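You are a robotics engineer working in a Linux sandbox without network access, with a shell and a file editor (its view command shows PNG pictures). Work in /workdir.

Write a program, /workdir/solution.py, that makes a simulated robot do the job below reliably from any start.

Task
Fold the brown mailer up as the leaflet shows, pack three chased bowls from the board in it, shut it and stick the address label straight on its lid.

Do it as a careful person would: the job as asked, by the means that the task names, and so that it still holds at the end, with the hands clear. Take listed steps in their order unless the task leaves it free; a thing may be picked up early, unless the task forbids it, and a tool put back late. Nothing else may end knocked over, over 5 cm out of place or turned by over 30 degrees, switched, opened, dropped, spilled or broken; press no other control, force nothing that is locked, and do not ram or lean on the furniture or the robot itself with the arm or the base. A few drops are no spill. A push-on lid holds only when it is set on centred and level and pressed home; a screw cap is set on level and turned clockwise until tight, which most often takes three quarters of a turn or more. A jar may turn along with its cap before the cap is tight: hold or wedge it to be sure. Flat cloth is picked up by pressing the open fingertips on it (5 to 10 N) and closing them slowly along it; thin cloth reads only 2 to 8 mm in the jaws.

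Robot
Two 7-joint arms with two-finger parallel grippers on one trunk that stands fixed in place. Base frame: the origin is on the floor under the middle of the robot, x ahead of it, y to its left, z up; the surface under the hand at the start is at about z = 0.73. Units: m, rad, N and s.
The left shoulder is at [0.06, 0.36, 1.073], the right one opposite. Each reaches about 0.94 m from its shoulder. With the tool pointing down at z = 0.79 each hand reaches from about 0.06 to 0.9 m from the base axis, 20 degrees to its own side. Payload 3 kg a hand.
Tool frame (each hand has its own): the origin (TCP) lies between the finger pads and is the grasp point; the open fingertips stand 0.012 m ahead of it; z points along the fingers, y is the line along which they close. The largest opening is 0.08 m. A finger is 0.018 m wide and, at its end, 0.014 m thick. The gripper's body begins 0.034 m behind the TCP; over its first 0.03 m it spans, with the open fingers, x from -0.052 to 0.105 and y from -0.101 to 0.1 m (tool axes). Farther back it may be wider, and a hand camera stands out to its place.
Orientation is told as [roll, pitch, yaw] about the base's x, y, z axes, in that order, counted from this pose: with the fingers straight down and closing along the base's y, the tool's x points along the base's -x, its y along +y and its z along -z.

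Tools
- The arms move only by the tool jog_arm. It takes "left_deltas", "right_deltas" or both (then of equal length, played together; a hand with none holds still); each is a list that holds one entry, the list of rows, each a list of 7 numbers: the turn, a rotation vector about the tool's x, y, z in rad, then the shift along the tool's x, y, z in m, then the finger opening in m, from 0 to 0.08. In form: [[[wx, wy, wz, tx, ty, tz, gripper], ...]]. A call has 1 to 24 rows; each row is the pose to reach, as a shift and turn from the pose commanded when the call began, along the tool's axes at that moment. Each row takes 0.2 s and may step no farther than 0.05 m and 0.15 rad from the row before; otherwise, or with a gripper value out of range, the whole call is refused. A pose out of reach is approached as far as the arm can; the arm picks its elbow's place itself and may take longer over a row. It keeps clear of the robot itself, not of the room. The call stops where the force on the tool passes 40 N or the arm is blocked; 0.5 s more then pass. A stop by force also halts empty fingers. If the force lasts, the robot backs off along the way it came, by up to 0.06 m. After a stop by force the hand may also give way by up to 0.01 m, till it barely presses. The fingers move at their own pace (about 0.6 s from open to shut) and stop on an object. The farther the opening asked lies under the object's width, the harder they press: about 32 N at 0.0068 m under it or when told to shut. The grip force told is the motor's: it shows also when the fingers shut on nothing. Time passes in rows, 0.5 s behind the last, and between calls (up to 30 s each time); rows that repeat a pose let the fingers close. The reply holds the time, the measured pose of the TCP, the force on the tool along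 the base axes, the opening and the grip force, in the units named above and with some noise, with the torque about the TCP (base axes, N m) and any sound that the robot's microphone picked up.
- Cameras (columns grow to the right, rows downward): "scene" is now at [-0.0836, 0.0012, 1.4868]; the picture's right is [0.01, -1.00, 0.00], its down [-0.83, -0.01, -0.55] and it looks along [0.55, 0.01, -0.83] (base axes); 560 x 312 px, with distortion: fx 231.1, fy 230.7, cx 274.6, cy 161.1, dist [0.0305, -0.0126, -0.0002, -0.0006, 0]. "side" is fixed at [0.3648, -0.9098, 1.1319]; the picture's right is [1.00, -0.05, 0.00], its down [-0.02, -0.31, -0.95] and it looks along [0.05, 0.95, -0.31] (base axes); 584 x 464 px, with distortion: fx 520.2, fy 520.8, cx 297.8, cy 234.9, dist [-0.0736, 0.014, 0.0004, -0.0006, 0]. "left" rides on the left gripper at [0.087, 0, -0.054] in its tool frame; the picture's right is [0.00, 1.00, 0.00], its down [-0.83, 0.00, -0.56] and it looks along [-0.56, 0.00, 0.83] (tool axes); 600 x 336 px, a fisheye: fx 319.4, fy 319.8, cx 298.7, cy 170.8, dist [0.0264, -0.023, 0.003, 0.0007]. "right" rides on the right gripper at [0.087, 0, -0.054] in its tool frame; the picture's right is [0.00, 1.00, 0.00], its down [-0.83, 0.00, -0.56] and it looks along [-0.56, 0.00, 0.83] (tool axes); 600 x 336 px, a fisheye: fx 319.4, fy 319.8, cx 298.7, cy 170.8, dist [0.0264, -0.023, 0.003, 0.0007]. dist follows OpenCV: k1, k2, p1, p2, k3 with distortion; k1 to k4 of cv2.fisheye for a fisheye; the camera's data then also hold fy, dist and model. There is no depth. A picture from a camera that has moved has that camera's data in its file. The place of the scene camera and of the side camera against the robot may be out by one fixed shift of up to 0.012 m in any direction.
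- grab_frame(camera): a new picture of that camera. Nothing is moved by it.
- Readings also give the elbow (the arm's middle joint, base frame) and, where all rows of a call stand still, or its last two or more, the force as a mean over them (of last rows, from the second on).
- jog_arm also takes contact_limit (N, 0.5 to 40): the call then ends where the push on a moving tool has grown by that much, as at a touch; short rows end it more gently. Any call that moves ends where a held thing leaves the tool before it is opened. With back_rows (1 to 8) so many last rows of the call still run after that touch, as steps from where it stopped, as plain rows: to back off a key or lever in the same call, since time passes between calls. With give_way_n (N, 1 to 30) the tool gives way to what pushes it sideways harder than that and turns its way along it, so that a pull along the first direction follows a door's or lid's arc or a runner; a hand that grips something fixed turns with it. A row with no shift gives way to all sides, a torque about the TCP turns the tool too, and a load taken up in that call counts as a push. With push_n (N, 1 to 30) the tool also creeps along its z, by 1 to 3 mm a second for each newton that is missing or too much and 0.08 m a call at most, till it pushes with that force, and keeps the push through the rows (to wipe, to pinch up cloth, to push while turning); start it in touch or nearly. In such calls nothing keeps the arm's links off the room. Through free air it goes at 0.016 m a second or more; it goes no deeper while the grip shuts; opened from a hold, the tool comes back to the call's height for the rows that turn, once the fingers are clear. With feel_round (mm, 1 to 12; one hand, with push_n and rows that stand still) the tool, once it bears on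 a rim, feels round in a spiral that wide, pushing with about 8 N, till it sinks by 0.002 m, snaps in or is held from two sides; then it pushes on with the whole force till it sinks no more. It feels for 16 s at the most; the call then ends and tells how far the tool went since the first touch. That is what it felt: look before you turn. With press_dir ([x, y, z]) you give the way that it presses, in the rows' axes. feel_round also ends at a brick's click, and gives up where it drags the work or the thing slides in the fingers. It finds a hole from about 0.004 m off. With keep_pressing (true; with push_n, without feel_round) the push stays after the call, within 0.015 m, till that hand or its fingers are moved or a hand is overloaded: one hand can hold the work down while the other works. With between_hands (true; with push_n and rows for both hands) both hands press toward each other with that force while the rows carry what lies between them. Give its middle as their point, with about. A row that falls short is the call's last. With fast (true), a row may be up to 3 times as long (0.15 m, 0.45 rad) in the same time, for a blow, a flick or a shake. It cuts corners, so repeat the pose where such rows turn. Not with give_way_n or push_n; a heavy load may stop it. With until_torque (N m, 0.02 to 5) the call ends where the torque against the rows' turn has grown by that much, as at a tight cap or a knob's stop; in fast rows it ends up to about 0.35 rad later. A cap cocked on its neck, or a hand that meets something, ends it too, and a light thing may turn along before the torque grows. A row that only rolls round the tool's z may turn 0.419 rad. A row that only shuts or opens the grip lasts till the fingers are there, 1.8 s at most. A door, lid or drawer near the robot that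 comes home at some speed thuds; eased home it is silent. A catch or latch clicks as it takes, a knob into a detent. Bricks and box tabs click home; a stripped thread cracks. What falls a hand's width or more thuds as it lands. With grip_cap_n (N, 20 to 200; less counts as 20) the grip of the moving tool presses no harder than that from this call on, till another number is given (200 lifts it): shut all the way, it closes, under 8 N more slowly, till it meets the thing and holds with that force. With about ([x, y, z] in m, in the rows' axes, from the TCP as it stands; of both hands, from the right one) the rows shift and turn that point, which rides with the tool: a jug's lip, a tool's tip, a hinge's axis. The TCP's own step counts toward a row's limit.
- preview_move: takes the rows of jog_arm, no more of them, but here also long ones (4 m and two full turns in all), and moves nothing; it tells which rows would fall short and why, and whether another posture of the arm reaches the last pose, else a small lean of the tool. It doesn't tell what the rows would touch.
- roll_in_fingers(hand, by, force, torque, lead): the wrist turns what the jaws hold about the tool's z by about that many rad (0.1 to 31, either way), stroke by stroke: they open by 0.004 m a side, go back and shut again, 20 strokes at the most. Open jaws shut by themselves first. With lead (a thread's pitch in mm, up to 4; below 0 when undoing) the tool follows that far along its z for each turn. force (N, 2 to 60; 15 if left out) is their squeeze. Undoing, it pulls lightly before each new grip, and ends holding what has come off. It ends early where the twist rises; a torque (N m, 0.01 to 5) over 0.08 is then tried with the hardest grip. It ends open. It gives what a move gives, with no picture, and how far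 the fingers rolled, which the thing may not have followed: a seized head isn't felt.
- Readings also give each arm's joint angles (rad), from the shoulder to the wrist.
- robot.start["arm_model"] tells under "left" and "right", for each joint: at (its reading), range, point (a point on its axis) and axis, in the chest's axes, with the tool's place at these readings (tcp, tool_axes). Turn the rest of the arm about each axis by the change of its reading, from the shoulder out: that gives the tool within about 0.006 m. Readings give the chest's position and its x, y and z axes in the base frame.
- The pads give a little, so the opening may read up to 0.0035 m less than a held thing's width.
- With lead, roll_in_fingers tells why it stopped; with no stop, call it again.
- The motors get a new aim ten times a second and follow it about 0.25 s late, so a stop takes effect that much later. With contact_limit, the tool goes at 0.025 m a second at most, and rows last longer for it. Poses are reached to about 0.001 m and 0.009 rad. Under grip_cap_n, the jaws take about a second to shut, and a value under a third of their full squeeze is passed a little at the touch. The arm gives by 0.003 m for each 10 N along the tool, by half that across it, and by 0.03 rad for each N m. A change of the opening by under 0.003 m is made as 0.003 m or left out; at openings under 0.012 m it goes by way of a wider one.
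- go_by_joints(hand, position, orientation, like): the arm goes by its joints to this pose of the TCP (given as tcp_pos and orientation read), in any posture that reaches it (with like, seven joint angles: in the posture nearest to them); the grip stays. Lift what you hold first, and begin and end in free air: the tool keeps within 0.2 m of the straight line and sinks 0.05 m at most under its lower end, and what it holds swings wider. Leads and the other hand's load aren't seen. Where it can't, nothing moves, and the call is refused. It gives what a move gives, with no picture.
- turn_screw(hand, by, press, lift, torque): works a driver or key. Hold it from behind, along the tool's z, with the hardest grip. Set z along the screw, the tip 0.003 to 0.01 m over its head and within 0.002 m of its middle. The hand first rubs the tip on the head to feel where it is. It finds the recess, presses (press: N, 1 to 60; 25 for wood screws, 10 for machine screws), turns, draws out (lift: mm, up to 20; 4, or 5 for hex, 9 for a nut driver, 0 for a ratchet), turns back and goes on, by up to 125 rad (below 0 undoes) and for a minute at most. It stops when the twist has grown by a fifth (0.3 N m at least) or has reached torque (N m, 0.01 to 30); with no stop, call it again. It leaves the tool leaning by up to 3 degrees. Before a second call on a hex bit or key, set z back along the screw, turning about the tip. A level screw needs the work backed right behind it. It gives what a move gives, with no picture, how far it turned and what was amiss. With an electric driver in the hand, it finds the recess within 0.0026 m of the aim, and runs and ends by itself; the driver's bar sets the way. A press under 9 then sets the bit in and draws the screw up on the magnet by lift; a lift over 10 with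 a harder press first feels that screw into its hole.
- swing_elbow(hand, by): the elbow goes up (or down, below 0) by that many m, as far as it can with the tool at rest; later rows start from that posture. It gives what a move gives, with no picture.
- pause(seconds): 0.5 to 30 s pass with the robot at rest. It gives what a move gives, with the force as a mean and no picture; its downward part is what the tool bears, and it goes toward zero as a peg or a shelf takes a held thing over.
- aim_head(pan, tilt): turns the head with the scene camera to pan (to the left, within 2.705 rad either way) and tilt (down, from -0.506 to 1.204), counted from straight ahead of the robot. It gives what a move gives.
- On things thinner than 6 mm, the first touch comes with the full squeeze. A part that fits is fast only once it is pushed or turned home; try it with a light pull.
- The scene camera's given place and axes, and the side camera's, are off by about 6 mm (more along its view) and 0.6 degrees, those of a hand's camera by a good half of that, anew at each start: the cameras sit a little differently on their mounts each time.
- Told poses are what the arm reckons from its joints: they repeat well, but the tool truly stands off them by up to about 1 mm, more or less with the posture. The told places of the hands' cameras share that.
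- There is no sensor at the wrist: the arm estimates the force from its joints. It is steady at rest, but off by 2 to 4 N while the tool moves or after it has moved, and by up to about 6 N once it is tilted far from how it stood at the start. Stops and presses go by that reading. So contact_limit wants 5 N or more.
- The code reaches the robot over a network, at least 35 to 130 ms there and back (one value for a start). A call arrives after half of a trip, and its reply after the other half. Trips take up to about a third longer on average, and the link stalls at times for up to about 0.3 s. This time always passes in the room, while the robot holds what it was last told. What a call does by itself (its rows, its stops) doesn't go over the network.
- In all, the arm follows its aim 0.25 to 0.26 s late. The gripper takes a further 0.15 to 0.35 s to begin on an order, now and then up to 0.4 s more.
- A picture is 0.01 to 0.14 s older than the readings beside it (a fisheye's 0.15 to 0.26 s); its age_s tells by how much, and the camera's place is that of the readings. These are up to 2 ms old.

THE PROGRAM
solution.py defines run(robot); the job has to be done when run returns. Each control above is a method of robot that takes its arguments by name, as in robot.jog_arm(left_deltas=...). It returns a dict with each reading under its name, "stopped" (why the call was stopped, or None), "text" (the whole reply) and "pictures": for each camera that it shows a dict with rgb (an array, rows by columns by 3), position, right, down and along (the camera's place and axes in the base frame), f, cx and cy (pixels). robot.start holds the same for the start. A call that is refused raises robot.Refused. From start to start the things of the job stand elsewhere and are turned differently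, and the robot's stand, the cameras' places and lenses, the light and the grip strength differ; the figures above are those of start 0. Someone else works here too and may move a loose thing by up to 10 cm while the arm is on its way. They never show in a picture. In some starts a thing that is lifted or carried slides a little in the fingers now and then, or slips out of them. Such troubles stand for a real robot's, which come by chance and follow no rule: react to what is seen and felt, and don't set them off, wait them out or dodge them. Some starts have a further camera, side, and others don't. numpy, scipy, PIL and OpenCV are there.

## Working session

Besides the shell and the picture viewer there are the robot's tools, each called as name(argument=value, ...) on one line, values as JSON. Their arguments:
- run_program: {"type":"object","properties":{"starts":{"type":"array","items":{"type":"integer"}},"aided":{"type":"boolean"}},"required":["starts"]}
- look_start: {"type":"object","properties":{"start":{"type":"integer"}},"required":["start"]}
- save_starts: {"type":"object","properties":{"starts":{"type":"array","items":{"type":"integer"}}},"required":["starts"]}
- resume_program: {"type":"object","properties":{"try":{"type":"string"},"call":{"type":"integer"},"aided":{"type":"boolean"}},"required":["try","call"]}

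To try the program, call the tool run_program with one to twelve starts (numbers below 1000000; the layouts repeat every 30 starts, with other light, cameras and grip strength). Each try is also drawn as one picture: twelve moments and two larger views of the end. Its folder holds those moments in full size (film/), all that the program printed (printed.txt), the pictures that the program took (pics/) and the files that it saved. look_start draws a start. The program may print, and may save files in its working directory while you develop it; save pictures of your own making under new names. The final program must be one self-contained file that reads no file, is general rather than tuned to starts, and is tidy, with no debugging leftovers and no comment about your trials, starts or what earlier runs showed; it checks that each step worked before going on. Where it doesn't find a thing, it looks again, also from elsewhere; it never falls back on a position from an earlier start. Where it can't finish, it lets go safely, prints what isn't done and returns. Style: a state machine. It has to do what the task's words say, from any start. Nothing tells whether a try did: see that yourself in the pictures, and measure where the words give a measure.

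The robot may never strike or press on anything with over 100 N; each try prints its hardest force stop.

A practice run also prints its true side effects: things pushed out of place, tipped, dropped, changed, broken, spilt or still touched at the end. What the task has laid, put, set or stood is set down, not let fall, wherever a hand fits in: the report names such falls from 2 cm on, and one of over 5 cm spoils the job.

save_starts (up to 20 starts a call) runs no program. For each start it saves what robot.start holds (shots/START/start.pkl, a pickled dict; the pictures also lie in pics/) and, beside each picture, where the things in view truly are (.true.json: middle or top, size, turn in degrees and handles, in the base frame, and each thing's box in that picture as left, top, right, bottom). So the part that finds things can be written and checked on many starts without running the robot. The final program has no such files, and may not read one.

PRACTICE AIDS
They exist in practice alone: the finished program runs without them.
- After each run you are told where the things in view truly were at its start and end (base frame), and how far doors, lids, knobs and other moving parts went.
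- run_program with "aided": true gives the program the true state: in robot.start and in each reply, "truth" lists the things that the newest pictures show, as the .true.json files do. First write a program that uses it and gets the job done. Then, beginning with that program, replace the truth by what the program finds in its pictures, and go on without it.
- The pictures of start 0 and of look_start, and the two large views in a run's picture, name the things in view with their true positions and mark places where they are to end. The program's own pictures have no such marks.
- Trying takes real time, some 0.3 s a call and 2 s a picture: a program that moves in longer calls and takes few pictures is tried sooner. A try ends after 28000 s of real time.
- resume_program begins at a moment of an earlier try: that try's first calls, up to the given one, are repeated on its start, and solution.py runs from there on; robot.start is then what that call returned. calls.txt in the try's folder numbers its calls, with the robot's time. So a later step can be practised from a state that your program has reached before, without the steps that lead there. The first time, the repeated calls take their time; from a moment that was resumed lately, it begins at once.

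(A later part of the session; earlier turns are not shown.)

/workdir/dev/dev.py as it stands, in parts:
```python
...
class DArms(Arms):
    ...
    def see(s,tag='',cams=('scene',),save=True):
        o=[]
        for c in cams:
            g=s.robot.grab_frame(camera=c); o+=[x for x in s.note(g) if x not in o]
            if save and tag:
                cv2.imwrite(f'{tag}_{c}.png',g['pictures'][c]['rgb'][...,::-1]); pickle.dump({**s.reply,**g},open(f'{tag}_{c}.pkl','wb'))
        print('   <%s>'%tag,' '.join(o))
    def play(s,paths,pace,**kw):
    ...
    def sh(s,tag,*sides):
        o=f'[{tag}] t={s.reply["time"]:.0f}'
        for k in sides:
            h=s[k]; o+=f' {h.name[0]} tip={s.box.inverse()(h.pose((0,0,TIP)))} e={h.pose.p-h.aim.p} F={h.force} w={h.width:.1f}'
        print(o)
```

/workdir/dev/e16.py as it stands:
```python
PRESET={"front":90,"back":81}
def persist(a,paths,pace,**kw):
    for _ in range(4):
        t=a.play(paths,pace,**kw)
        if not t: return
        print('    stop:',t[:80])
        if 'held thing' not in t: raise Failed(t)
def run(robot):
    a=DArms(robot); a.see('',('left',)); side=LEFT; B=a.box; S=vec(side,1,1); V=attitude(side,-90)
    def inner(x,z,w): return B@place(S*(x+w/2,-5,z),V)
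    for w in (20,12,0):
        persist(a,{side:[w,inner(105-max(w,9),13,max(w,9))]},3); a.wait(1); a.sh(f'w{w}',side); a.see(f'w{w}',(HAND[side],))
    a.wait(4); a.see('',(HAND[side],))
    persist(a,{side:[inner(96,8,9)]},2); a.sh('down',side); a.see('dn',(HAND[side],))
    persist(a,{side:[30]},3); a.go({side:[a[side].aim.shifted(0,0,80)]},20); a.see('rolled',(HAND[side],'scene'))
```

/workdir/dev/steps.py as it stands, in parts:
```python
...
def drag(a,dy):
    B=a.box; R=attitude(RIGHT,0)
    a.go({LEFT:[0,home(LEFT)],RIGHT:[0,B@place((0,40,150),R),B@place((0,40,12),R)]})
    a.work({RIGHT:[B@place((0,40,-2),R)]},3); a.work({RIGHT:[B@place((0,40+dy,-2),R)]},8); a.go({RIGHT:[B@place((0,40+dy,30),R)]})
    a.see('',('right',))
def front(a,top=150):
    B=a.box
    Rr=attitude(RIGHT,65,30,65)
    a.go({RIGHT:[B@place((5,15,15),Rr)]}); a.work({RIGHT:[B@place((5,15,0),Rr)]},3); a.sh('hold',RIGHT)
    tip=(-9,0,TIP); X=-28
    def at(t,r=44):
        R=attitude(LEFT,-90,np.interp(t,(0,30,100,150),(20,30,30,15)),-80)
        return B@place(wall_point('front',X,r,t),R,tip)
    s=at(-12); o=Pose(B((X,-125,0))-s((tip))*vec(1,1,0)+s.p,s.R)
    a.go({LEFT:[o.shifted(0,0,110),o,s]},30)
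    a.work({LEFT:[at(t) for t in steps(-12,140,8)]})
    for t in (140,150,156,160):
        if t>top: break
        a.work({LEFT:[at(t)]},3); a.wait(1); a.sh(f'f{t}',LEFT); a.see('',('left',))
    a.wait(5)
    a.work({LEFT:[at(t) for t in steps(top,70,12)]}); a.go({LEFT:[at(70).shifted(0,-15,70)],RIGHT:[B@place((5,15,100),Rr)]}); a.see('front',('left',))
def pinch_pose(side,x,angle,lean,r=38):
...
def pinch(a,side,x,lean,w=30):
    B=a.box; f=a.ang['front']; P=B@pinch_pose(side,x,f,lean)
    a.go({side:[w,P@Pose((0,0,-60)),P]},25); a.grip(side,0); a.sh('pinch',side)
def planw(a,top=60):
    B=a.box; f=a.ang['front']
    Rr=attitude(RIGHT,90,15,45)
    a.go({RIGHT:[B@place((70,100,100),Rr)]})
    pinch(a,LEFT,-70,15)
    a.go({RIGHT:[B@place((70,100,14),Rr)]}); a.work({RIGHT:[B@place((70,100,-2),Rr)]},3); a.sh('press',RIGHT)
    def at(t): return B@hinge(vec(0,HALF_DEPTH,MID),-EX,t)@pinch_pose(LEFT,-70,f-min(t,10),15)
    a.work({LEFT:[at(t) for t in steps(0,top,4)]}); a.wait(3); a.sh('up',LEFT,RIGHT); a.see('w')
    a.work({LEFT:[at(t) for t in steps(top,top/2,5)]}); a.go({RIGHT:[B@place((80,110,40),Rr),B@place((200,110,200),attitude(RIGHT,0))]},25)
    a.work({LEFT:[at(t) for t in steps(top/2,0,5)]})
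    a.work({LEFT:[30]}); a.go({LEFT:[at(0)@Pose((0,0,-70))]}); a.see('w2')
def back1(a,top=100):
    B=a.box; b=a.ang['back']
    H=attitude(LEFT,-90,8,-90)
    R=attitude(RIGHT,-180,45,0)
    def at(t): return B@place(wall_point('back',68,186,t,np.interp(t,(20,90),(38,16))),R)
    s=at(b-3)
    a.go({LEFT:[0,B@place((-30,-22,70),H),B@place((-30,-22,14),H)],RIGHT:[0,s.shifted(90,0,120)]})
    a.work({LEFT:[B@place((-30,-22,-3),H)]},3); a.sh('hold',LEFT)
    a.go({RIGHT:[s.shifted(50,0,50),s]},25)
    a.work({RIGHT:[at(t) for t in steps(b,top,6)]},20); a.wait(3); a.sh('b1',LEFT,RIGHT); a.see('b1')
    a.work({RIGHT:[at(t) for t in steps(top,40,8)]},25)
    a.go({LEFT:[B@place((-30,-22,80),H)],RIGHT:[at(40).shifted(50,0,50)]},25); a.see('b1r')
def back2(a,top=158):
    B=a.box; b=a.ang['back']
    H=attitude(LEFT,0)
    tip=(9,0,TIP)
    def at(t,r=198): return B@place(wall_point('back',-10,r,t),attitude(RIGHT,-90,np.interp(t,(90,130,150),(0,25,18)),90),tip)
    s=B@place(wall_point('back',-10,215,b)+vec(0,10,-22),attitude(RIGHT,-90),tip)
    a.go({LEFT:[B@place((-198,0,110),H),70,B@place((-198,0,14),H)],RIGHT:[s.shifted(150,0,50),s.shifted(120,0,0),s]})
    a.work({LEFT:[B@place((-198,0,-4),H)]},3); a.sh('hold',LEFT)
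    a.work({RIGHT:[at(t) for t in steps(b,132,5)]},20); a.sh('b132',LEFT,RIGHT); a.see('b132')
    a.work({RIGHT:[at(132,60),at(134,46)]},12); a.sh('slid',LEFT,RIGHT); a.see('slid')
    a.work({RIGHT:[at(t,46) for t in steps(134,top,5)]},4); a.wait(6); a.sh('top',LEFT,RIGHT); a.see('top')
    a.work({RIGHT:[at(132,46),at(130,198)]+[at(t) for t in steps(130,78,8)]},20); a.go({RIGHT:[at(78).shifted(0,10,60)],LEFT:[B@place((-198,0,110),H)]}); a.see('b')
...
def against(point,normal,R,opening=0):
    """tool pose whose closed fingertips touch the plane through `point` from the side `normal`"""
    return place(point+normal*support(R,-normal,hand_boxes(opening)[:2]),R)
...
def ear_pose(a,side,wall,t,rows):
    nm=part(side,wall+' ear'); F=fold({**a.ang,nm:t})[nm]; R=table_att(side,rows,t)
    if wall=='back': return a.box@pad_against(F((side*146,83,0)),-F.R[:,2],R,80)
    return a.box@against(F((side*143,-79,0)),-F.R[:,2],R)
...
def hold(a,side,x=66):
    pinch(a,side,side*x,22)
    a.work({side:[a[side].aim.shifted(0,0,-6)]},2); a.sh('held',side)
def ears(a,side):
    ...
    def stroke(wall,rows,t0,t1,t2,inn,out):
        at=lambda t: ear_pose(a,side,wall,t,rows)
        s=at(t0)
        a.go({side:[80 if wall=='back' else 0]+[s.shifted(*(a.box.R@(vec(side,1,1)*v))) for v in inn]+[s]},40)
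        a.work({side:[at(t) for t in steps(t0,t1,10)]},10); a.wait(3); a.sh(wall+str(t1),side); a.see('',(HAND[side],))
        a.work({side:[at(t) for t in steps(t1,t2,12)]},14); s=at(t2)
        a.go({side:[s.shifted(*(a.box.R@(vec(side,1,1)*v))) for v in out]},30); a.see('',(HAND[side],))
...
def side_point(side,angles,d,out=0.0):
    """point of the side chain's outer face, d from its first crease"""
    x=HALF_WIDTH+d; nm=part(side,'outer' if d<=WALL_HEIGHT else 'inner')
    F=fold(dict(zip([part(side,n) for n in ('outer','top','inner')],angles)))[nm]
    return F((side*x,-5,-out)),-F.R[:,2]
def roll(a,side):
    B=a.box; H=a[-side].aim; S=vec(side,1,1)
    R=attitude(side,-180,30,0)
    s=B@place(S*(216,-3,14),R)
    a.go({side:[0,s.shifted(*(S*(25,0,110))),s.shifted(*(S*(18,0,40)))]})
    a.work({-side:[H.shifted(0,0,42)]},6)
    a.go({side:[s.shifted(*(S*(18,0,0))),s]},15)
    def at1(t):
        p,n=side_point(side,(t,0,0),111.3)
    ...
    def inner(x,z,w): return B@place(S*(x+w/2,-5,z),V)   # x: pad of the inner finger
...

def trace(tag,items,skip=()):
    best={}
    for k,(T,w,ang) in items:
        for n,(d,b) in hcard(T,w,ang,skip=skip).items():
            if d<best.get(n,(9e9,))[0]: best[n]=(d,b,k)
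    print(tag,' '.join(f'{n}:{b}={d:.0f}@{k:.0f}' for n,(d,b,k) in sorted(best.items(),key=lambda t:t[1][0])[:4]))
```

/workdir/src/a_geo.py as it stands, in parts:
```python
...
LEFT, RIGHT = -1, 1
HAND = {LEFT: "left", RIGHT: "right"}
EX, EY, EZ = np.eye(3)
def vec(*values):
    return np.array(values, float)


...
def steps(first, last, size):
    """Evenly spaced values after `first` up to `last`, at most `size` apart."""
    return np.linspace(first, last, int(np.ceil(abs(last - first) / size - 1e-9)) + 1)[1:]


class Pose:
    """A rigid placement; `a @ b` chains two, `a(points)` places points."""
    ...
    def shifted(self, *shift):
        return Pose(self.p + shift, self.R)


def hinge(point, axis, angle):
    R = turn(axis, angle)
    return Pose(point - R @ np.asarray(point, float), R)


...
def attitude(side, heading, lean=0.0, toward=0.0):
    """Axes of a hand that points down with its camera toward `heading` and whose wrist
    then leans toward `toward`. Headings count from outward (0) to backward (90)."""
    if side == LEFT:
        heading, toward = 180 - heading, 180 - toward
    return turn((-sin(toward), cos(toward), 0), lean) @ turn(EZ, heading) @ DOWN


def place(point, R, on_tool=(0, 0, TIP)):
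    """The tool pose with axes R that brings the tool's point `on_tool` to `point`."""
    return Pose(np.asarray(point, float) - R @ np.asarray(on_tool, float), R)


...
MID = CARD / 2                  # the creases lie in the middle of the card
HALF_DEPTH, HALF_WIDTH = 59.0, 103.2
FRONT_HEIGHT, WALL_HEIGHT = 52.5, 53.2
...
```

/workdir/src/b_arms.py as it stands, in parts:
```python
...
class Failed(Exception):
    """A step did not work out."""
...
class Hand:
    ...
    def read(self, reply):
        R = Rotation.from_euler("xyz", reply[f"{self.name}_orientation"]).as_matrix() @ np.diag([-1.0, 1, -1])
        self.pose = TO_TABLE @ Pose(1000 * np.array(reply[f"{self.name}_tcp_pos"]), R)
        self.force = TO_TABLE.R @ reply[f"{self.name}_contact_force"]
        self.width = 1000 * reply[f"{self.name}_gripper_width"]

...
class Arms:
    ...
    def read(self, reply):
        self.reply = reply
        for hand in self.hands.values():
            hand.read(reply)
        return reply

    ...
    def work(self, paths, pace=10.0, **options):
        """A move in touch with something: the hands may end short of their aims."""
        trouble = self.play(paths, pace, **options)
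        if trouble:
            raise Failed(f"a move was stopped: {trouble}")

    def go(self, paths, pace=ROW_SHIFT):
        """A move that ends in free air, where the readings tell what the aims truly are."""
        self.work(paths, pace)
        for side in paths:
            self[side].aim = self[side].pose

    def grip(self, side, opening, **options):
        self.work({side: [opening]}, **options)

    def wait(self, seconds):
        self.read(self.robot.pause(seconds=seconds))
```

resume_program(try="028_start19", call=100, aided=true)

```text
start 19: the program ran to its end; ended at 216 s after 18 calls; force stops 0; side effects: parcel front is still touched; picture: runs/029_start19/film.png
truly, at the start (base frame, m): brown mailer middle [0.546, 0.001, 0.731], turned -90.0 degrees; chased bowl middle [0.619, 0.35, 0.751], turned -71.0 degrees; brown mailer inside top [0.55, 0.001, 0.733], turned -90.0 degrees; chased bowl middle [0.529, 0.318, 0.751], turned -71.0 degrees; chased bowl middle [0.709, 0.381, 0.751], turned -71.0 degrees; address label middle [0.528, -0.323, 0.805], turned -92.0 degrees; brown mailer right front ear middle [0.462, -0.125, 0.731], turned to -0.0 degrees (shut 90.0, open 0.0); brown mailer front wall middle [0.461, 0.001, 0.731], turned to 0.0 degrees (shut 90.0, open 0.0); brown mailer right outer wall middle [0.546, -0.129, 0.731], turned to -0.0 degrees (shut 90.0, open 0.0); brown mailer right wall top middle [0.546, -0.159, 0.731], turned to 0.0 degrees (shut 90.0, open 0.0); brown mailer right inner wall middle [0.546, -0.188, 0.731], turned to 0.0 degrees (shut 90.0, open 0.0); brown mailer right back ear middle [0.631, -0.125, 0.731], turned to 0.0 degrees (shut 90.0, open 0.0); brown mailer back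 wall middle [0.632, 0.001, 0.731], turned to -0.0 degrees (shut 90.0, open 0.0); brown mailer left front ear middle [0.462, 0.127, 0.731], turned to -0.0 degrees (shut 90.0, open 0.0); brown mailer left outer wall middle [0.546, 0.131, 0.731], turned to -0.0 degrees (shut 90.0, open 0.0); board middle [0.619, 0.35, 0.735], turned -71.0 degrees
truly, at the end (base frame, m): brown mailer middle [0.511, 0.005, 0.732], turned -86.0 degrees; chased bowl middle [0.617, 0.343, 0.751], turned -69.0 degrees; brown mailer inside top [0.515, 0.005, 0.733], turned -86.0 degrees; chased bowl middle [0.528, 0.308, 0.751], turned -69.0 degrees; chased bowl middle [0.705, 0.377, 0.751], turned -69.0 degrees; address label middle [0.528, -0.323, 0.805], turned -92.0 degrees; brown mailer left inner wall middle [0.503, 0.118, 0.79], turned to 67.5 degrees (shut 90.0, open 0.0); brown mailer right front ear middle [0.449, -0.123, 0.757], turned to -26.8 degrees (shut 90.0, open 0.0); brown mailer left wall top middle [0.501, 0.142, 0.776], turned to 37.5 degrees (shut 90.0, open 0.0); brown mailer front wall middle [0.452, 0.001, 0.758], turned to 89.9 degrees (shut 90.0, open 0.0); brown mailer left front ear middle [0.471, 0.104, 0.757], turned to 86.7 degrees (shut 90.0, open 0.0); brown mailer left lid wing middle [0.576, 0.121, 0.843], turned to 0.0 degrees (shut 90.0, open 0.0); brown mailer left outer wall middle [0.503, 0.125, 0.752], turned to 50.9 degrees (shut 90.0, open 0.0); brown mailer left back ear middle [0.54, 0.111, 0.76], turned to 81.0 degrees (shut 90.0, open 0.0); brown mailer right outer wall middle [0.52, -0.125, 0.732], turned to 0.3 degrees (shut 90.0, open 0.0); brown mailer right wall top middle [0.523, -0.154, 0.732], turned to -0.0 degrees (shut 90.0, open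 0.0)
truly, parts that move: brown mailer right front ear turns from 90 (shut) to 0 (open) degrees: -0 at the start, -26.9 to -0 on the way, -26.8 at the end; brown mailer front wall turns from 90 (shut) to 0 (open) degrees: 0 at the start, 0 to 92.1 on the way, 89.9 at the end; brown mailer right outer wall turns from 90 (shut) to 0 (open) degrees: -0 at the start, -0 to 0.4 on the way, 0.3 at the end; brown mailer right wall top turns from 90 (shut) to 0 (open) degrees: 0 at the start, 0 to 0 on the way, -0 at the end; brown mailer right inner wall turns from 90 (shut) to 0 (open) degrees: 0 at the start, 0 to 0 on the way, 0 at the end; brown mailer right back ear turns from 90 (shut) to 0 (open) degrees: 0 at the start, -12.6 to 0 on the way, -12.6 at the end; brown mailer back wall turns from 90 (shut) to 0 (open) degrees: -0 at the start, -0 to 87 on the way, 82.2 at the end; brown mailer left front ear turns from 90 (shut) to 0 (open) degrees: -0 at the start, -26.9 to 144.9 on the way, 86.7 at the end
   <> M=-5,511,2,y4,t0 LIW=91 LOW=89 LFE=90 LWT=66 LBE=91 RFE=-27 FW=90 BW=82
[w20] t=200 l tip=[-94.5  -4.9  12.1] e=[ 0.4  0.1 -0.9] F=[ 0.7 -2.6  1.1] w=19.1
   <w20> M=-5,512,2,y4,t0 LIW=100 LOW=89 LFE=90 LWT=68 LBE=89 RFE=-27 FW=90 BW=82
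[w12] t=203 l tip=[-98.7  -6.   12.5] e=[ 0.4 -0.  -0.5] F=[ 1.2 -1.9  2.3] w=13.0
   <w12> M=-5,512,2,y4,t0 LOW=90 LIW=110 LFE=90 LWT=66 LBE=90 RFE=-27 FW=90
[w0] t=206 l tip=[-100.2   -6.3   12.5] e=[ 0.4 -0.3 -0.5] F=[ 2.5 -1.5  1.6] w=9.1
   <w0> M=-6,511,2,y4,t0 LOW=90 LIW=113 LFE=90 LWT=66 LBE=90 RFE=-27 FW=90
   <> M=-6,511,2,y4,t0 LOW=90 LIW=114 LFE=90 LWT=66 LBE=90 RFE=-27 FW=90
[down] t=212 l tip=[-98.9  -5.2  12.4] e=[ 0.6 -0.1  4.4] F=[ 0.5 -5.  12.2] w=9.1
   <dn> M=-5,511,2,y4,t0 LOW=90 LIW=114 LFE=90 LWT=66 LBE=90 RFE=-27 FW=90
   <rolled> M=-5,511,2,y4,t0 LIW=68 RFE=-27 LWT=38 FW=90 LFE=87 LOW=51 LBE=81
```

```bash
cd /workdir; grep -l "\[rev\]" runs/*/printed.txt | xargs -I{} sh -c 'grep -v "^YY\|^XX\|^rY" {} | sed "s/M=.*,0 //; s/ e=.*F=/ F=/" | tr "\n" ";" | cut -c1-1500'; python3 - <<'E'
import cv2,glob,numpy as np
fs=sorted(glob.glob('/workdir/runs/028_start19/pics/*left.png'))
print(fs)
E
```

```text
      M=[0.498, 0.002, 0.732],-90.0,0;[hold] r tip=[ 5.2 14.5  7. ] F=[ 4.4 -4.1 18.4] w=0.0;      M=[0.498, 0.002, 0.731],-90.0,0;      FW=83.1 ROW=0.5 LOW=0.5;      FW=42.2 ROW=0.5 LOW=0.5;      FW=83.0 ROW=0.5 LOW=0.5;      FW=44.8 ROW=0.5 LOW=0.5;      FW=83.0 ROW=0.5 LOW=0.5;      FW=46.1 ROW=0.5 LOW=0.5;      FW=83.3 ROW=0.5 LOW=0.5;      FW=48.0 ROW=0.5 LOW=0.5;      FW=83.1 ROW=0.5 LOW=0.5;      FW=48.0 ROW=0.5 LOW=0.5;[rev] l tip=[ -48.1 -102.9   22.2] F=[-0.2  1.   2.3] w=0.0;      FW=20.9 ROW=0.5;      FW=44.8 ROW=0.5;[rev] l tip=[ -47.3 -106.5   15.5] F=[-0.6 -0.2  2.2] w=0.0;      FW=14.1 ROW=0.5;      FW=28.7 ROW=0.5;[rev] l tip=[ -47.8 -108.1    8. ] F=[-1.2  0.   2.8] w=0.0;      FW=5.7 ROW=0.5;      FW=20.6 ROW=0.5;[rev] l tip=[ -47.6 -108.7    2. ] F=[-1.2 -0.5  7.5] w=0.0;      ROW=0.5;      FW=14.7 ROW=0.5;[rev] l tip=[ -47.7 -108.7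   -0.8] F=[ 0.4 -2.  19. ] w=0.0;      M=[0.505, 0.002, 0.733],-91.0,2 FW=-8.8 BW=1.7 LFE=1.4 ROW=0.5;      FW=6.6 LFE=1.4 ROW=0.5;
['/workdir/runs/028_start19/pics/096_left.png', '/workdir/runs/028_start19/pics/099_left.png', '/workdir/runs/028_start19/pics/104_left.png', '/workdir/runs/028_start19/pics/107_left.png', '/workdir/runs/028_start19/pics/113_left.png', '/workdir/runs/028_start19/pics/117_left.png', '/workdir/runs/028_start19/pics/120_left.png', '/workdir/runs/028_start19/pics/123_left.png', '/workdir/runs/028_start19/pics/126_left.png']
```

```bash
cd /workdir; python3 - <<'E'
s=open('dev/steps.py').read()
s=s.replace("F((side*146,83,0))","F((side*np.interp(t,(40,136),(145,150)),81,0))")
s=s.replace("""    H=attitude(LEFT,-90,8,-90)
""","""    H=attitude(LEFT,-90,8,-90)
""").replace("a.go({LEFT:[0,B@place((-30,-22,70),H),B@place((-30,-22,14),H)]","a.go({LEFT:[70,B@place((-30,-22,70),H),B@place((-30,-22,14),H)]")
s=s.replace("for t in (140,150,156,160):\n        if t>top: break\n        a.work({LEFT:[at(t)]},3); a.wait(1); a.sh(f'f{t}',LEFT); a.see('',('left',))\n    a.wait(5)","a.work({LEFT:[at(t) for t in steps(140,top,5)]},3); a.wait(7); a.sh('f',LEFT); a.see('',('left',))")
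s=s.replace("(5,15,15),Rr","(15,20,15),Rr").replace("(5,15,0),Rr","(15,20,0),Rr").replace("(5,15,100),Rr","(15,20,100),Rr")
for t in ("a.sh('press',RIGHT)","a.sh('up',LEFT,RIGHT); a.see('w')","a.sh('b1',LEFT,RIGHT); a.see('b1')","a.sh('b132',LEFT,RIGHT); a.see('b132')","a.sh('slid',LEFT,RIGHT); a.see('slid')","a.sh('top',LEFT,RIGHT); a.see('top')","a.sh('hold',LEFT)","a.sh('hold',RIGHT)","a.sh('pinch',side)","a.sh('held',side)"): s=s.replace(t,'pass')
i=s.index("def roll");j=s.index("def trace")
s=s[:i]+'''def persist(a,paths,pace,**kw):
    for _ in range(4):
        t=a.play(paths,pace,**kw)
        if not t: return
        print('    stop:',t[:60])
        if 'held thing' not in t: raise Failed(t)
def raise_side(a,side):
    B=a.box; H=a[-side].aim; S=vec(side,1,1)
    s=B@place(S*(218,-3,15),attitude(side,-180,20,0))
    a.go({side:[0,s.shifted(*(S*(25,0,110))),s.shifted(*(S*(12,0,40)))]})
    a.work({-side:[H.shifted(0,0,48)]},6)
    a.go({side:[s.shifted(*(S*(12,0,0))),s]},15)
    def at1(t):
        p,n=side_point(side,(t,0,0),111.3)
        return B@place(p+vec(0,0,-20)+S*(np.interp(t,(15,50),(0,0)),0,0),attitude(side,-180,np.interp(t,(20,40),(22,30)),0))
    a.work({-side:[H],side:[at1(20)]},4); a.sh('down',LEFT,RIGHT)
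    def at2(t):
        p,n=side_point(side,(t,0,0),96)
        return B@against(p,n,attitude(side,np.interp(t,(50,80),(-170,-90)),np.interp(t,(50,80),(28,0)),0))
    a.work({side:[at1(t) for t in steps(20,50,6)]+[at2(t) for t in steps(50,92,5)]},10); a.wait(2)
    a.go({side:[chain_pose(a,side,t,0) for t in steps(92,38,10)]},15); a.see('raised',(HAND[side],))
def inner_pose(a,side,x,z,w): return a.box@place((side*(x+w/2),-5,z),attitude(side,-90))   # x: pad of the inner finger
def chain_pose(a,side,t,w):
    p,_=side_point(side,(t,0,0),111.3)
    return inner_pose(a,side,side*p[0]+14,p[2]-17,w)
def tuck_pose(side,t):
    return hinge(vec(0,HALF_DEPTH,MID),EX,t-90)@Pose((side*35,HALF_DEPTH,MID+203),attitude(side,0,15,0))
def hold_lid(a,side):
    a.work({side:[a[side].aim.shifted(0,0,5)]},2); a.grip(side,30); a.go({side:[a[side].aim@Pose((0,0,-60))]}); a.see('',(HAND[side],'scene'))
    B=a.box; b=a.ang['back']+1; P=B@tuck_pose(side,b); U=P@Pose((0,0,-45))
    a.go({side:[70,Pose((a[side].aim.p[0],a[side].aim.p[1],U.p[2]),a[side].aim.R),U,P]},30); a.grip(side,0)
    a.work({side:[(B@tuck_pose(side,t)).shifted(0,0,-4) for t in [b]+list(steps(b,93,3))]},4); a.sh('lid',side); a.see('lid',(HAND[-side],'scene'))
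def roll(a,side):
    w=56; inner=lambda x,z,w: inner_pose(a,side,x,z,w)
    a.go({side:[chain_pose(a,side,38,0).shifted(side*28,0,0)]}); a.go({side:[w,chain_pose(a,side,38,w)]})
    def at3(t):
        p,n=side_point(side,(90,t,0),WALL_HEIGHT+np.interp(t,(0,90),(40,46)))
        return inner(side*p[0]+14,p[2],w)
    a.work({side:[chain_pose(a,side,t,w) for t in steps(38,90,6)]+[at3(t) for t in steps(0,92,8)]},8); a.wait(2); a.sh('over',LEFT,RIGHT); a.see('over',(HAND[side],))
    a.work({side:[inner(64,42,w)]},4)
    persist(a,{side:[42,inner(63,40,42),inner(63,13,42)]},4); a.see('deep',(HAND[side],))
    for w in (30,20,12,0):
        persist(a,{side:[w,inner(105-max(w,9),13,max(w,9))]},3); a.wait(1); a.sh(f'w{w}',side); a.see(f'w{w}',(HAND[side],))
    persist(a,{side:[30]},3); a.go({side:[a[side].aim.shifted(0,0,80)]},20); a.see('rolled',(HAND[side],'scene'))
'''+s[j:]
s=s.replace("a.sh(wall+str(t1),side); a.see('',(HAND[side],))","")
open('dev/steps.py','w').write(s)
E
cat > dev/e15.py <<'E'
PRESET={"front":90,"back":22}
def run(robot):
    a=DArms(robot)
    drag(a,-48); front(a,165); planw(a); back1(a); back2(a)
    a.go({LEFT:[0,a.box@place((-220,0,160),attitude(LEFT,-150))],RIGHT:[a.box@place((90,-60,260),attitude(RIGHT,0))]}); a.see('',('right','scene'))
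    hold(a,RIGHT); ears(a,LEFT); raise_side(a,LEFT); hold_lid(a,RIGHT); roll(a,LEFT)
E
dev/mk steps.py e15.py; python3 dev/fake.py runs/024_start19/b_scene.pkl 2>&1 | grep -v "<" | grep -v "^\[" | cut -c1-150
```

```text
   ?? reach right 742
   ?? reach right 732
   ?? reach right 929
   ?? reach right 895
   ?? reach right 896
```

```bash
cd /workdir; ls; cat src/a_geo.py; cat src/b_arms.py
```

```text
cam.py
dev
geo.py
pics
runs
shots
solution.py
src
start0
v
"""Folds a roll-end mailer, packs three bowls in it, shuts it and labels it.

Lengths are in mm and angles in degrees, except where the robot's own calls are made.
The mailer's frame has its origin on the table under the middle of the base, X toward
the right side wall, Y toward the lid and Z up.
"""
import cv2
import numpy as np
from scipy import ndimage, optimize
from scipy.spatial.transform import Rotation

LEFT, RIGHT = -1, 1
HAND = {LEFT: "left", RIGHT: "right"}
EX, EY, EZ = np.eye(3)


def vec(*values):
    return np.array(values, float)


def sin(angle):
    return np.sin(np.radians(angle))


def cos(angle):
    return np.cos(np.radians(angle))


def turn(axis, angle):
    return Rotation.from_rotvec(np.radians(angle) * np.asarray(axis, float)).as_matrix()


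def wrap(angle):
    return (angle + 180) % 360 - 180


def steps(first, last, size):
    """Evenly spaced values after `first` up to `last`, at most `size` apart."""
    return np.linspace(first, last, int(np.ceil(abs(last - first) / size - 1e-9)) + 1)[1:]


class Pose:
    """A rigid placement; `a @ b` chains two, `a(points)` places points."""

    def __init__(self, p=(0, 0, 0), R=np.eye(3)):
        self.p, self.R = np.array(p, float), R

    def __matmul__(self, other):
        return Pose(self(other.p), self.R @ other.R)

    def __call__(self, points):
        return np.asarray(points, float) @ self.R.T + self.p

    def inverse(self):
        return Pose(-self.R.T @ self.p, self.R.T)

    def shifted(self, *shift):
        return Pose(self.p + shift, self.R)


def hinge(point, axis, angle):
    R = turn(axis, angle)
    return Pose(point - R @ np.asarray(point, float), R)


# ---------------------------------------------------------------- the hand

TIP = 11.7                      # how far the fingertips stand ahead of the TCP
DOWN = np.diag([1.0, -1.0, -1.0])


def attitude(side, heading, lean=0.0, toward=0.0):
    """Axes of a hand that points down with its camera toward `heading` and whose wrist
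    then leans toward `toward`. Headings count from outward (0) to backward (90)."""
    if side == LEFT:
        heading, toward = 180 - heading, 180 - toward
    return turn((-sin(toward), cos(toward), 0), lean) @ turn(EZ, heading) @ DOWN


def place(point, R, on_tool=(0, 0, TIP)):
    """The tool pose with axes R that brings the tool's point `on_tool` to `point`."""
    return Pose(np.asarray(point, float) - R @ np.asarray(on_tool, float), R)


def hand_boxes(opening):
    """The gripper as boxes (low corner, high corner) in its tool frame, fingertips first."""
    half = opening / 2
    boxes = []
    for reach, top, end in ((14, -9, TIP), (19, -19, -9), (26, -34, -19)):
        boxes += [((-9, half, top), (9, half + reach, end)), ((-9, -half - reach, top), (9, -half, end))]
    boxes += [((-20, -102, -70), (20, 102, -34)), ((-26, -102, -108), (26, 102, -70)),
              ((-52, -16, -80), (-20, 16, -36)), ((20, -7, -85), (80, 7, -58)),
              ((70, -20, -85), (108, 20, -41)), ((-42, -42, -270), (42, 42, -108))]
    return np.array(boxes, float)


# ---------------------------------------------------------------- the blank

CARD = 3.0
MID = CARD / 2                  # the creases lie in the middle of the card
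HALF_DEPTH, HALF_WIDTH = 59.0, 103.2
FRONT_HEIGHT, WALL_HEIGHT = 52.5, 53.2
WALL_TOP, INNER_HEIGHT = 6.7, 51.4
LID_DEPTH, TUCK_DEPTH = 114.4, 47.4
EAR_X, WING_X, WING_DEPTH = 100.0, 92.0, 44.0
LID_Y = HALF_DEPTH + WALL_HEIGHT
TUCK_Y = LID_Y + LID_DEPTH


def blank():
    """Panels of the flat blank: name -> (parent, point on its crease, crease axis, outline)."""
    def mirrored(half):
        return half + [(-x, y) for x, y in half[::-1]]

    def arc(x, y, radius, first, last, count):
        return [(x + radius * cos(a), y + radius * sin(a)) for a in np.linspace(first, last, count)]

    edge, end = -HALF_DEPTH - FRONT_HEIGHT, TUCK_Y + TUCK_DEPTH
    panels = {
        "base": (None, (0, 0), EX, mirrored([(HALF_WIDTH, -HALF_DEPTH), (HALF_WIDTH, HALF_DEPTH)])),
        "front": ("base", (0, -HALF_DEPTH), -EX,
                  mirrored(arc(0, edge, 10, 80, 0, 5) + [(EAR_X, edge), (EAR_X, -HALF_DEPTH)])),
        "back": ("base", (0, HALF_DEPTH), EX, mirrored([(EAR_X, HALF_DEPTH), (EAR_X, LID_Y)])),
        "lid": ("back", (0, LID_Y), EX, mirrored([(WING_X, LID_Y), (WING_X, TUCK_Y)])),
        "tuck": ("lid", (0, TUCK_Y), EX, mirrored([(88, TUCK_Y)] + arc(68, end - 20, 20, 0, 90, 6))),
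    }
    top_x = HALF_WIDTH + WALL_HEIGHT
    inner_x = top_x + WALL_TOP
    end_x = inner_x + INNER_HEIGHT
    ear = [(EAR_X, 62), (155, 62), (155, 95), (132, 109), (EAR_X, 110)]
    wing = [(WING_X, 114), (107, 120), (120, 131), (130, 146), (136, 164), (136, 204), (WING_X, 220)]
    inner = [(inner_x, -56.5), (end_x, -53.5), (end_x, -42), (end_x + 3, -42), (end_x + 3, -20), (end_x, -20)]
    inner += [(x, -y) for x, y in inner[::-1]]
    for side, name in HAND.items():
        def add(part, parent, x, outline):
            panels[f"{name} {part}"] = (parent, (side * x, 0), -side * EY, [(side * u, v) for u, v in outline])

        add("front ear", "front", EAR_X, [(x, -y) for x, y in ear])
        add("back ear", "back", EAR_X, ear)
        add("wing", "lid", WING_X, wing)
        add("outer", "base", HALF_WIDTH, [(HALF_WIDTH, -60.5), (top_x, -60.5), (top_x, 60.5), (HALF_WIDTH, 60.5)])
        add("top", f"{name} outer", top_x, [(top_x, -58), (inner_x, -58), (inner_x, 58), (top_x, 58)])
        add("inner", f"{name} top", inner_x, inner)
    return {name: (parent, vec(*point, MID), axis, np.array([(x, y, MID) for x, y in outline]))
            for name, (parent, point, axis, outline) in panels.items()}


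PANELS = blank()


def fold(angles):
    """For each panel, the pose that takes it from the flat blank to these crease angles."""
    poses = {}
    for name, (parent, point, axis, _) in PANELS.items():
        poses[name] = poses[parent] @ hinge(point, axis, angles.get(name, 0.0)) if parent else Pose()
    return poses


def part(side, name):
    return f"{HAND[side]} {name}"


# ---------------------------------------------------------------- the arms

TABLE = Pose((0, 0, 730), turn(EZ, -90))    # the working frame, as the robot's base sees it
TO_TABLE = TABLE.inverse()
ROW_SHIFT, ROW_TURN, ROWS = 48.0, 8.4, 24
MID_HEADING = -52.0             # the middle of the wrist's range


class Failed(Exception):
    """A step did not work out."""


def lean_and_heading(side, R):
    """Splits a hand's axes into a lean (rotation vector) and a heading within the wrist's range."""
    axis = np.cross(EZ, -R[:, 2])
    size = np.linalg.norm(axis)
    lean = axis * np.arctan2(size, -R[2, 2]) / max(size, 1e-9)
    camera = Rotation.from_rotvec(-lean).apply(R[:, 0])
    heading = np.degrees(np.arctan2(camera[1], side * camera[0]))
    return lean, MID_HEADING + wrap(heading - MID_HEADING)


def between(side, a, b, shares):
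    """Poses on the way from a to b that keep the wrist within its range."""
    (lean_a, heading_a), (lean_b, heading_b) = lean_and_heading(side, a.R), lean_and_heading(side, b.R)
    return [Pose(a.p + s * (b.p - a.p),
                 Rotation.from_rotvec(lean_a + s * (lean_b - lean_a)).as_matrix()
                 @ attitude(side, heading_a + s * (heading_b - heading_a))) for s in shares]


def turn_size(a, b):
    return np.degrees(Rotation.from_matrix(a.R.T @ b.R).magnitude())


class Hand:
    """What one hand was last told (aim, opening) and what it last reported."""

    def __init__(self, side, reply):
        self.side, self.name = side, HAND[side]
        self.read(reply)
        self.aim, self.opening = self.pose, min(self.width, 80.0)

    def read(self, reply):
        R = Rotation.from_euler("xyz", reply[f"{self.name}_orientation"]).as_matrix() @ np.diag([-1.0, 1, -1])
        self.pose = TO_TABLE @ Pose(1000 * np.array(reply[f"{self.name}_tcp_pos"]), R)
        self.force = TO_TABLE.R @ reply[f"{self.name}_contact_force"]
        self.width = 1000 * reply[f"{self.name}_gripper_width"]

    def row(self, pose, opening):
        step = self.aim.inverse() @ pose
        return [*map(float, Rotation.from_matrix(step.R).as_rotvec()), *map(float, step.p / 1000), opening / 1000]


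class Arms:
    """Moves the hands along lists of poses; a number in such a list sets the finger opening."""

    def __init__(self, robot):
        self.robot = robot
        self.hands = {side: Hand(side, robot.start) for side in HAND}
        self.reply = robot.start

    def __getitem__(self, side):
        return self.hands[side]

    def read(self, reply):
        self.reply = reply
        for hand in self.hands.values():
            hand.read(reply)
        return reply

    def rows(self, paths, pace):
        """Cuts the paths into rows; the hands pass their n-th poses together."""
        legs = {}
        for side, path in paths.items():
            pose, opening, legs[side] = self[side].aim, self[side].opening, []
            for item in path:
                if isinstance(item, Pose):
                    legs[side].append((pose, item, opening))
                    pose = item
                else:
                    opening = float(item)
            if not path or not isinstance(path[-1], Pose):
                legs[side].append((pose, pose, opening))
        rows = {side: [] for side in paths}
        for n in range(max(map(len, legs.values()))):
            now = {side: leg[n] if n < len(leg) else (leg[-1][1], *leg[-1][1:]) for side, leg in legs.items()}
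            count = 1
            for side, (a, b, _) in now.items():
                way = between(side, a, b, np.linspace(0, 1, 9))
                turned = 8 * max(map(turn_size, way, way[1:]))
                count = max(count, np.linalg.norm(b.p - a.p) / pace, turned / ROW_TURN)
            for side, (a, b, opening) in now.items():
                rows[side] += [(pose, opening) for pose in between(side, a, b, steps(0, 1, 1 / count))]
        return rows

    def play(self, paths, pace, **options):
        """Plays the paths, `pace` mm a row at most; tells why it stopped early, if it did."""
        rows = self.rows(paths, pace)
        for first in range(0, len(rows[next(iter(rows))]), ROWS):
            batch = {side: rows[side][first:first + ROWS] for side in rows}
            deltas = {f"{HAND[side]}_deltas": [[self[side].row(*row) for row in batch[side]]] for side in rows}
            reply = self.read(self.robot.jog_arm(**deltas, **options))
            trouble = reply["stopped"] or ("out of reach" if "out of reach" in reply["text"] else None)
            for side in rows:
                self[side].aim, self[side].opening = batch[side][-1]
                if trouble:
                    self[side].aim = self[side].pose
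            if trouble:
                return trouble
        return None

    def work(self, paths, pace=10.0, **options):
        """A move in touch with something: the hands may end short of their aims."""
        trouble = self.play(paths, pace, **options)
        if trouble:
            raise Failed(f"a move was stopped: {trouble}")

    def go(self, paths, pace=ROW_SHIFT):
        """A move that ends in free air, where the readings tell what the aims truly are."""
        self.work(paths, pace)
        for side in paths:
            self[side].aim = self[side].pose

    def grip(self, side, opening, **options):
        self.work({side: [opening]}, **options)

    def wait(self, seconds):
        self.read(self.robot.pause(seconds=seconds))
```

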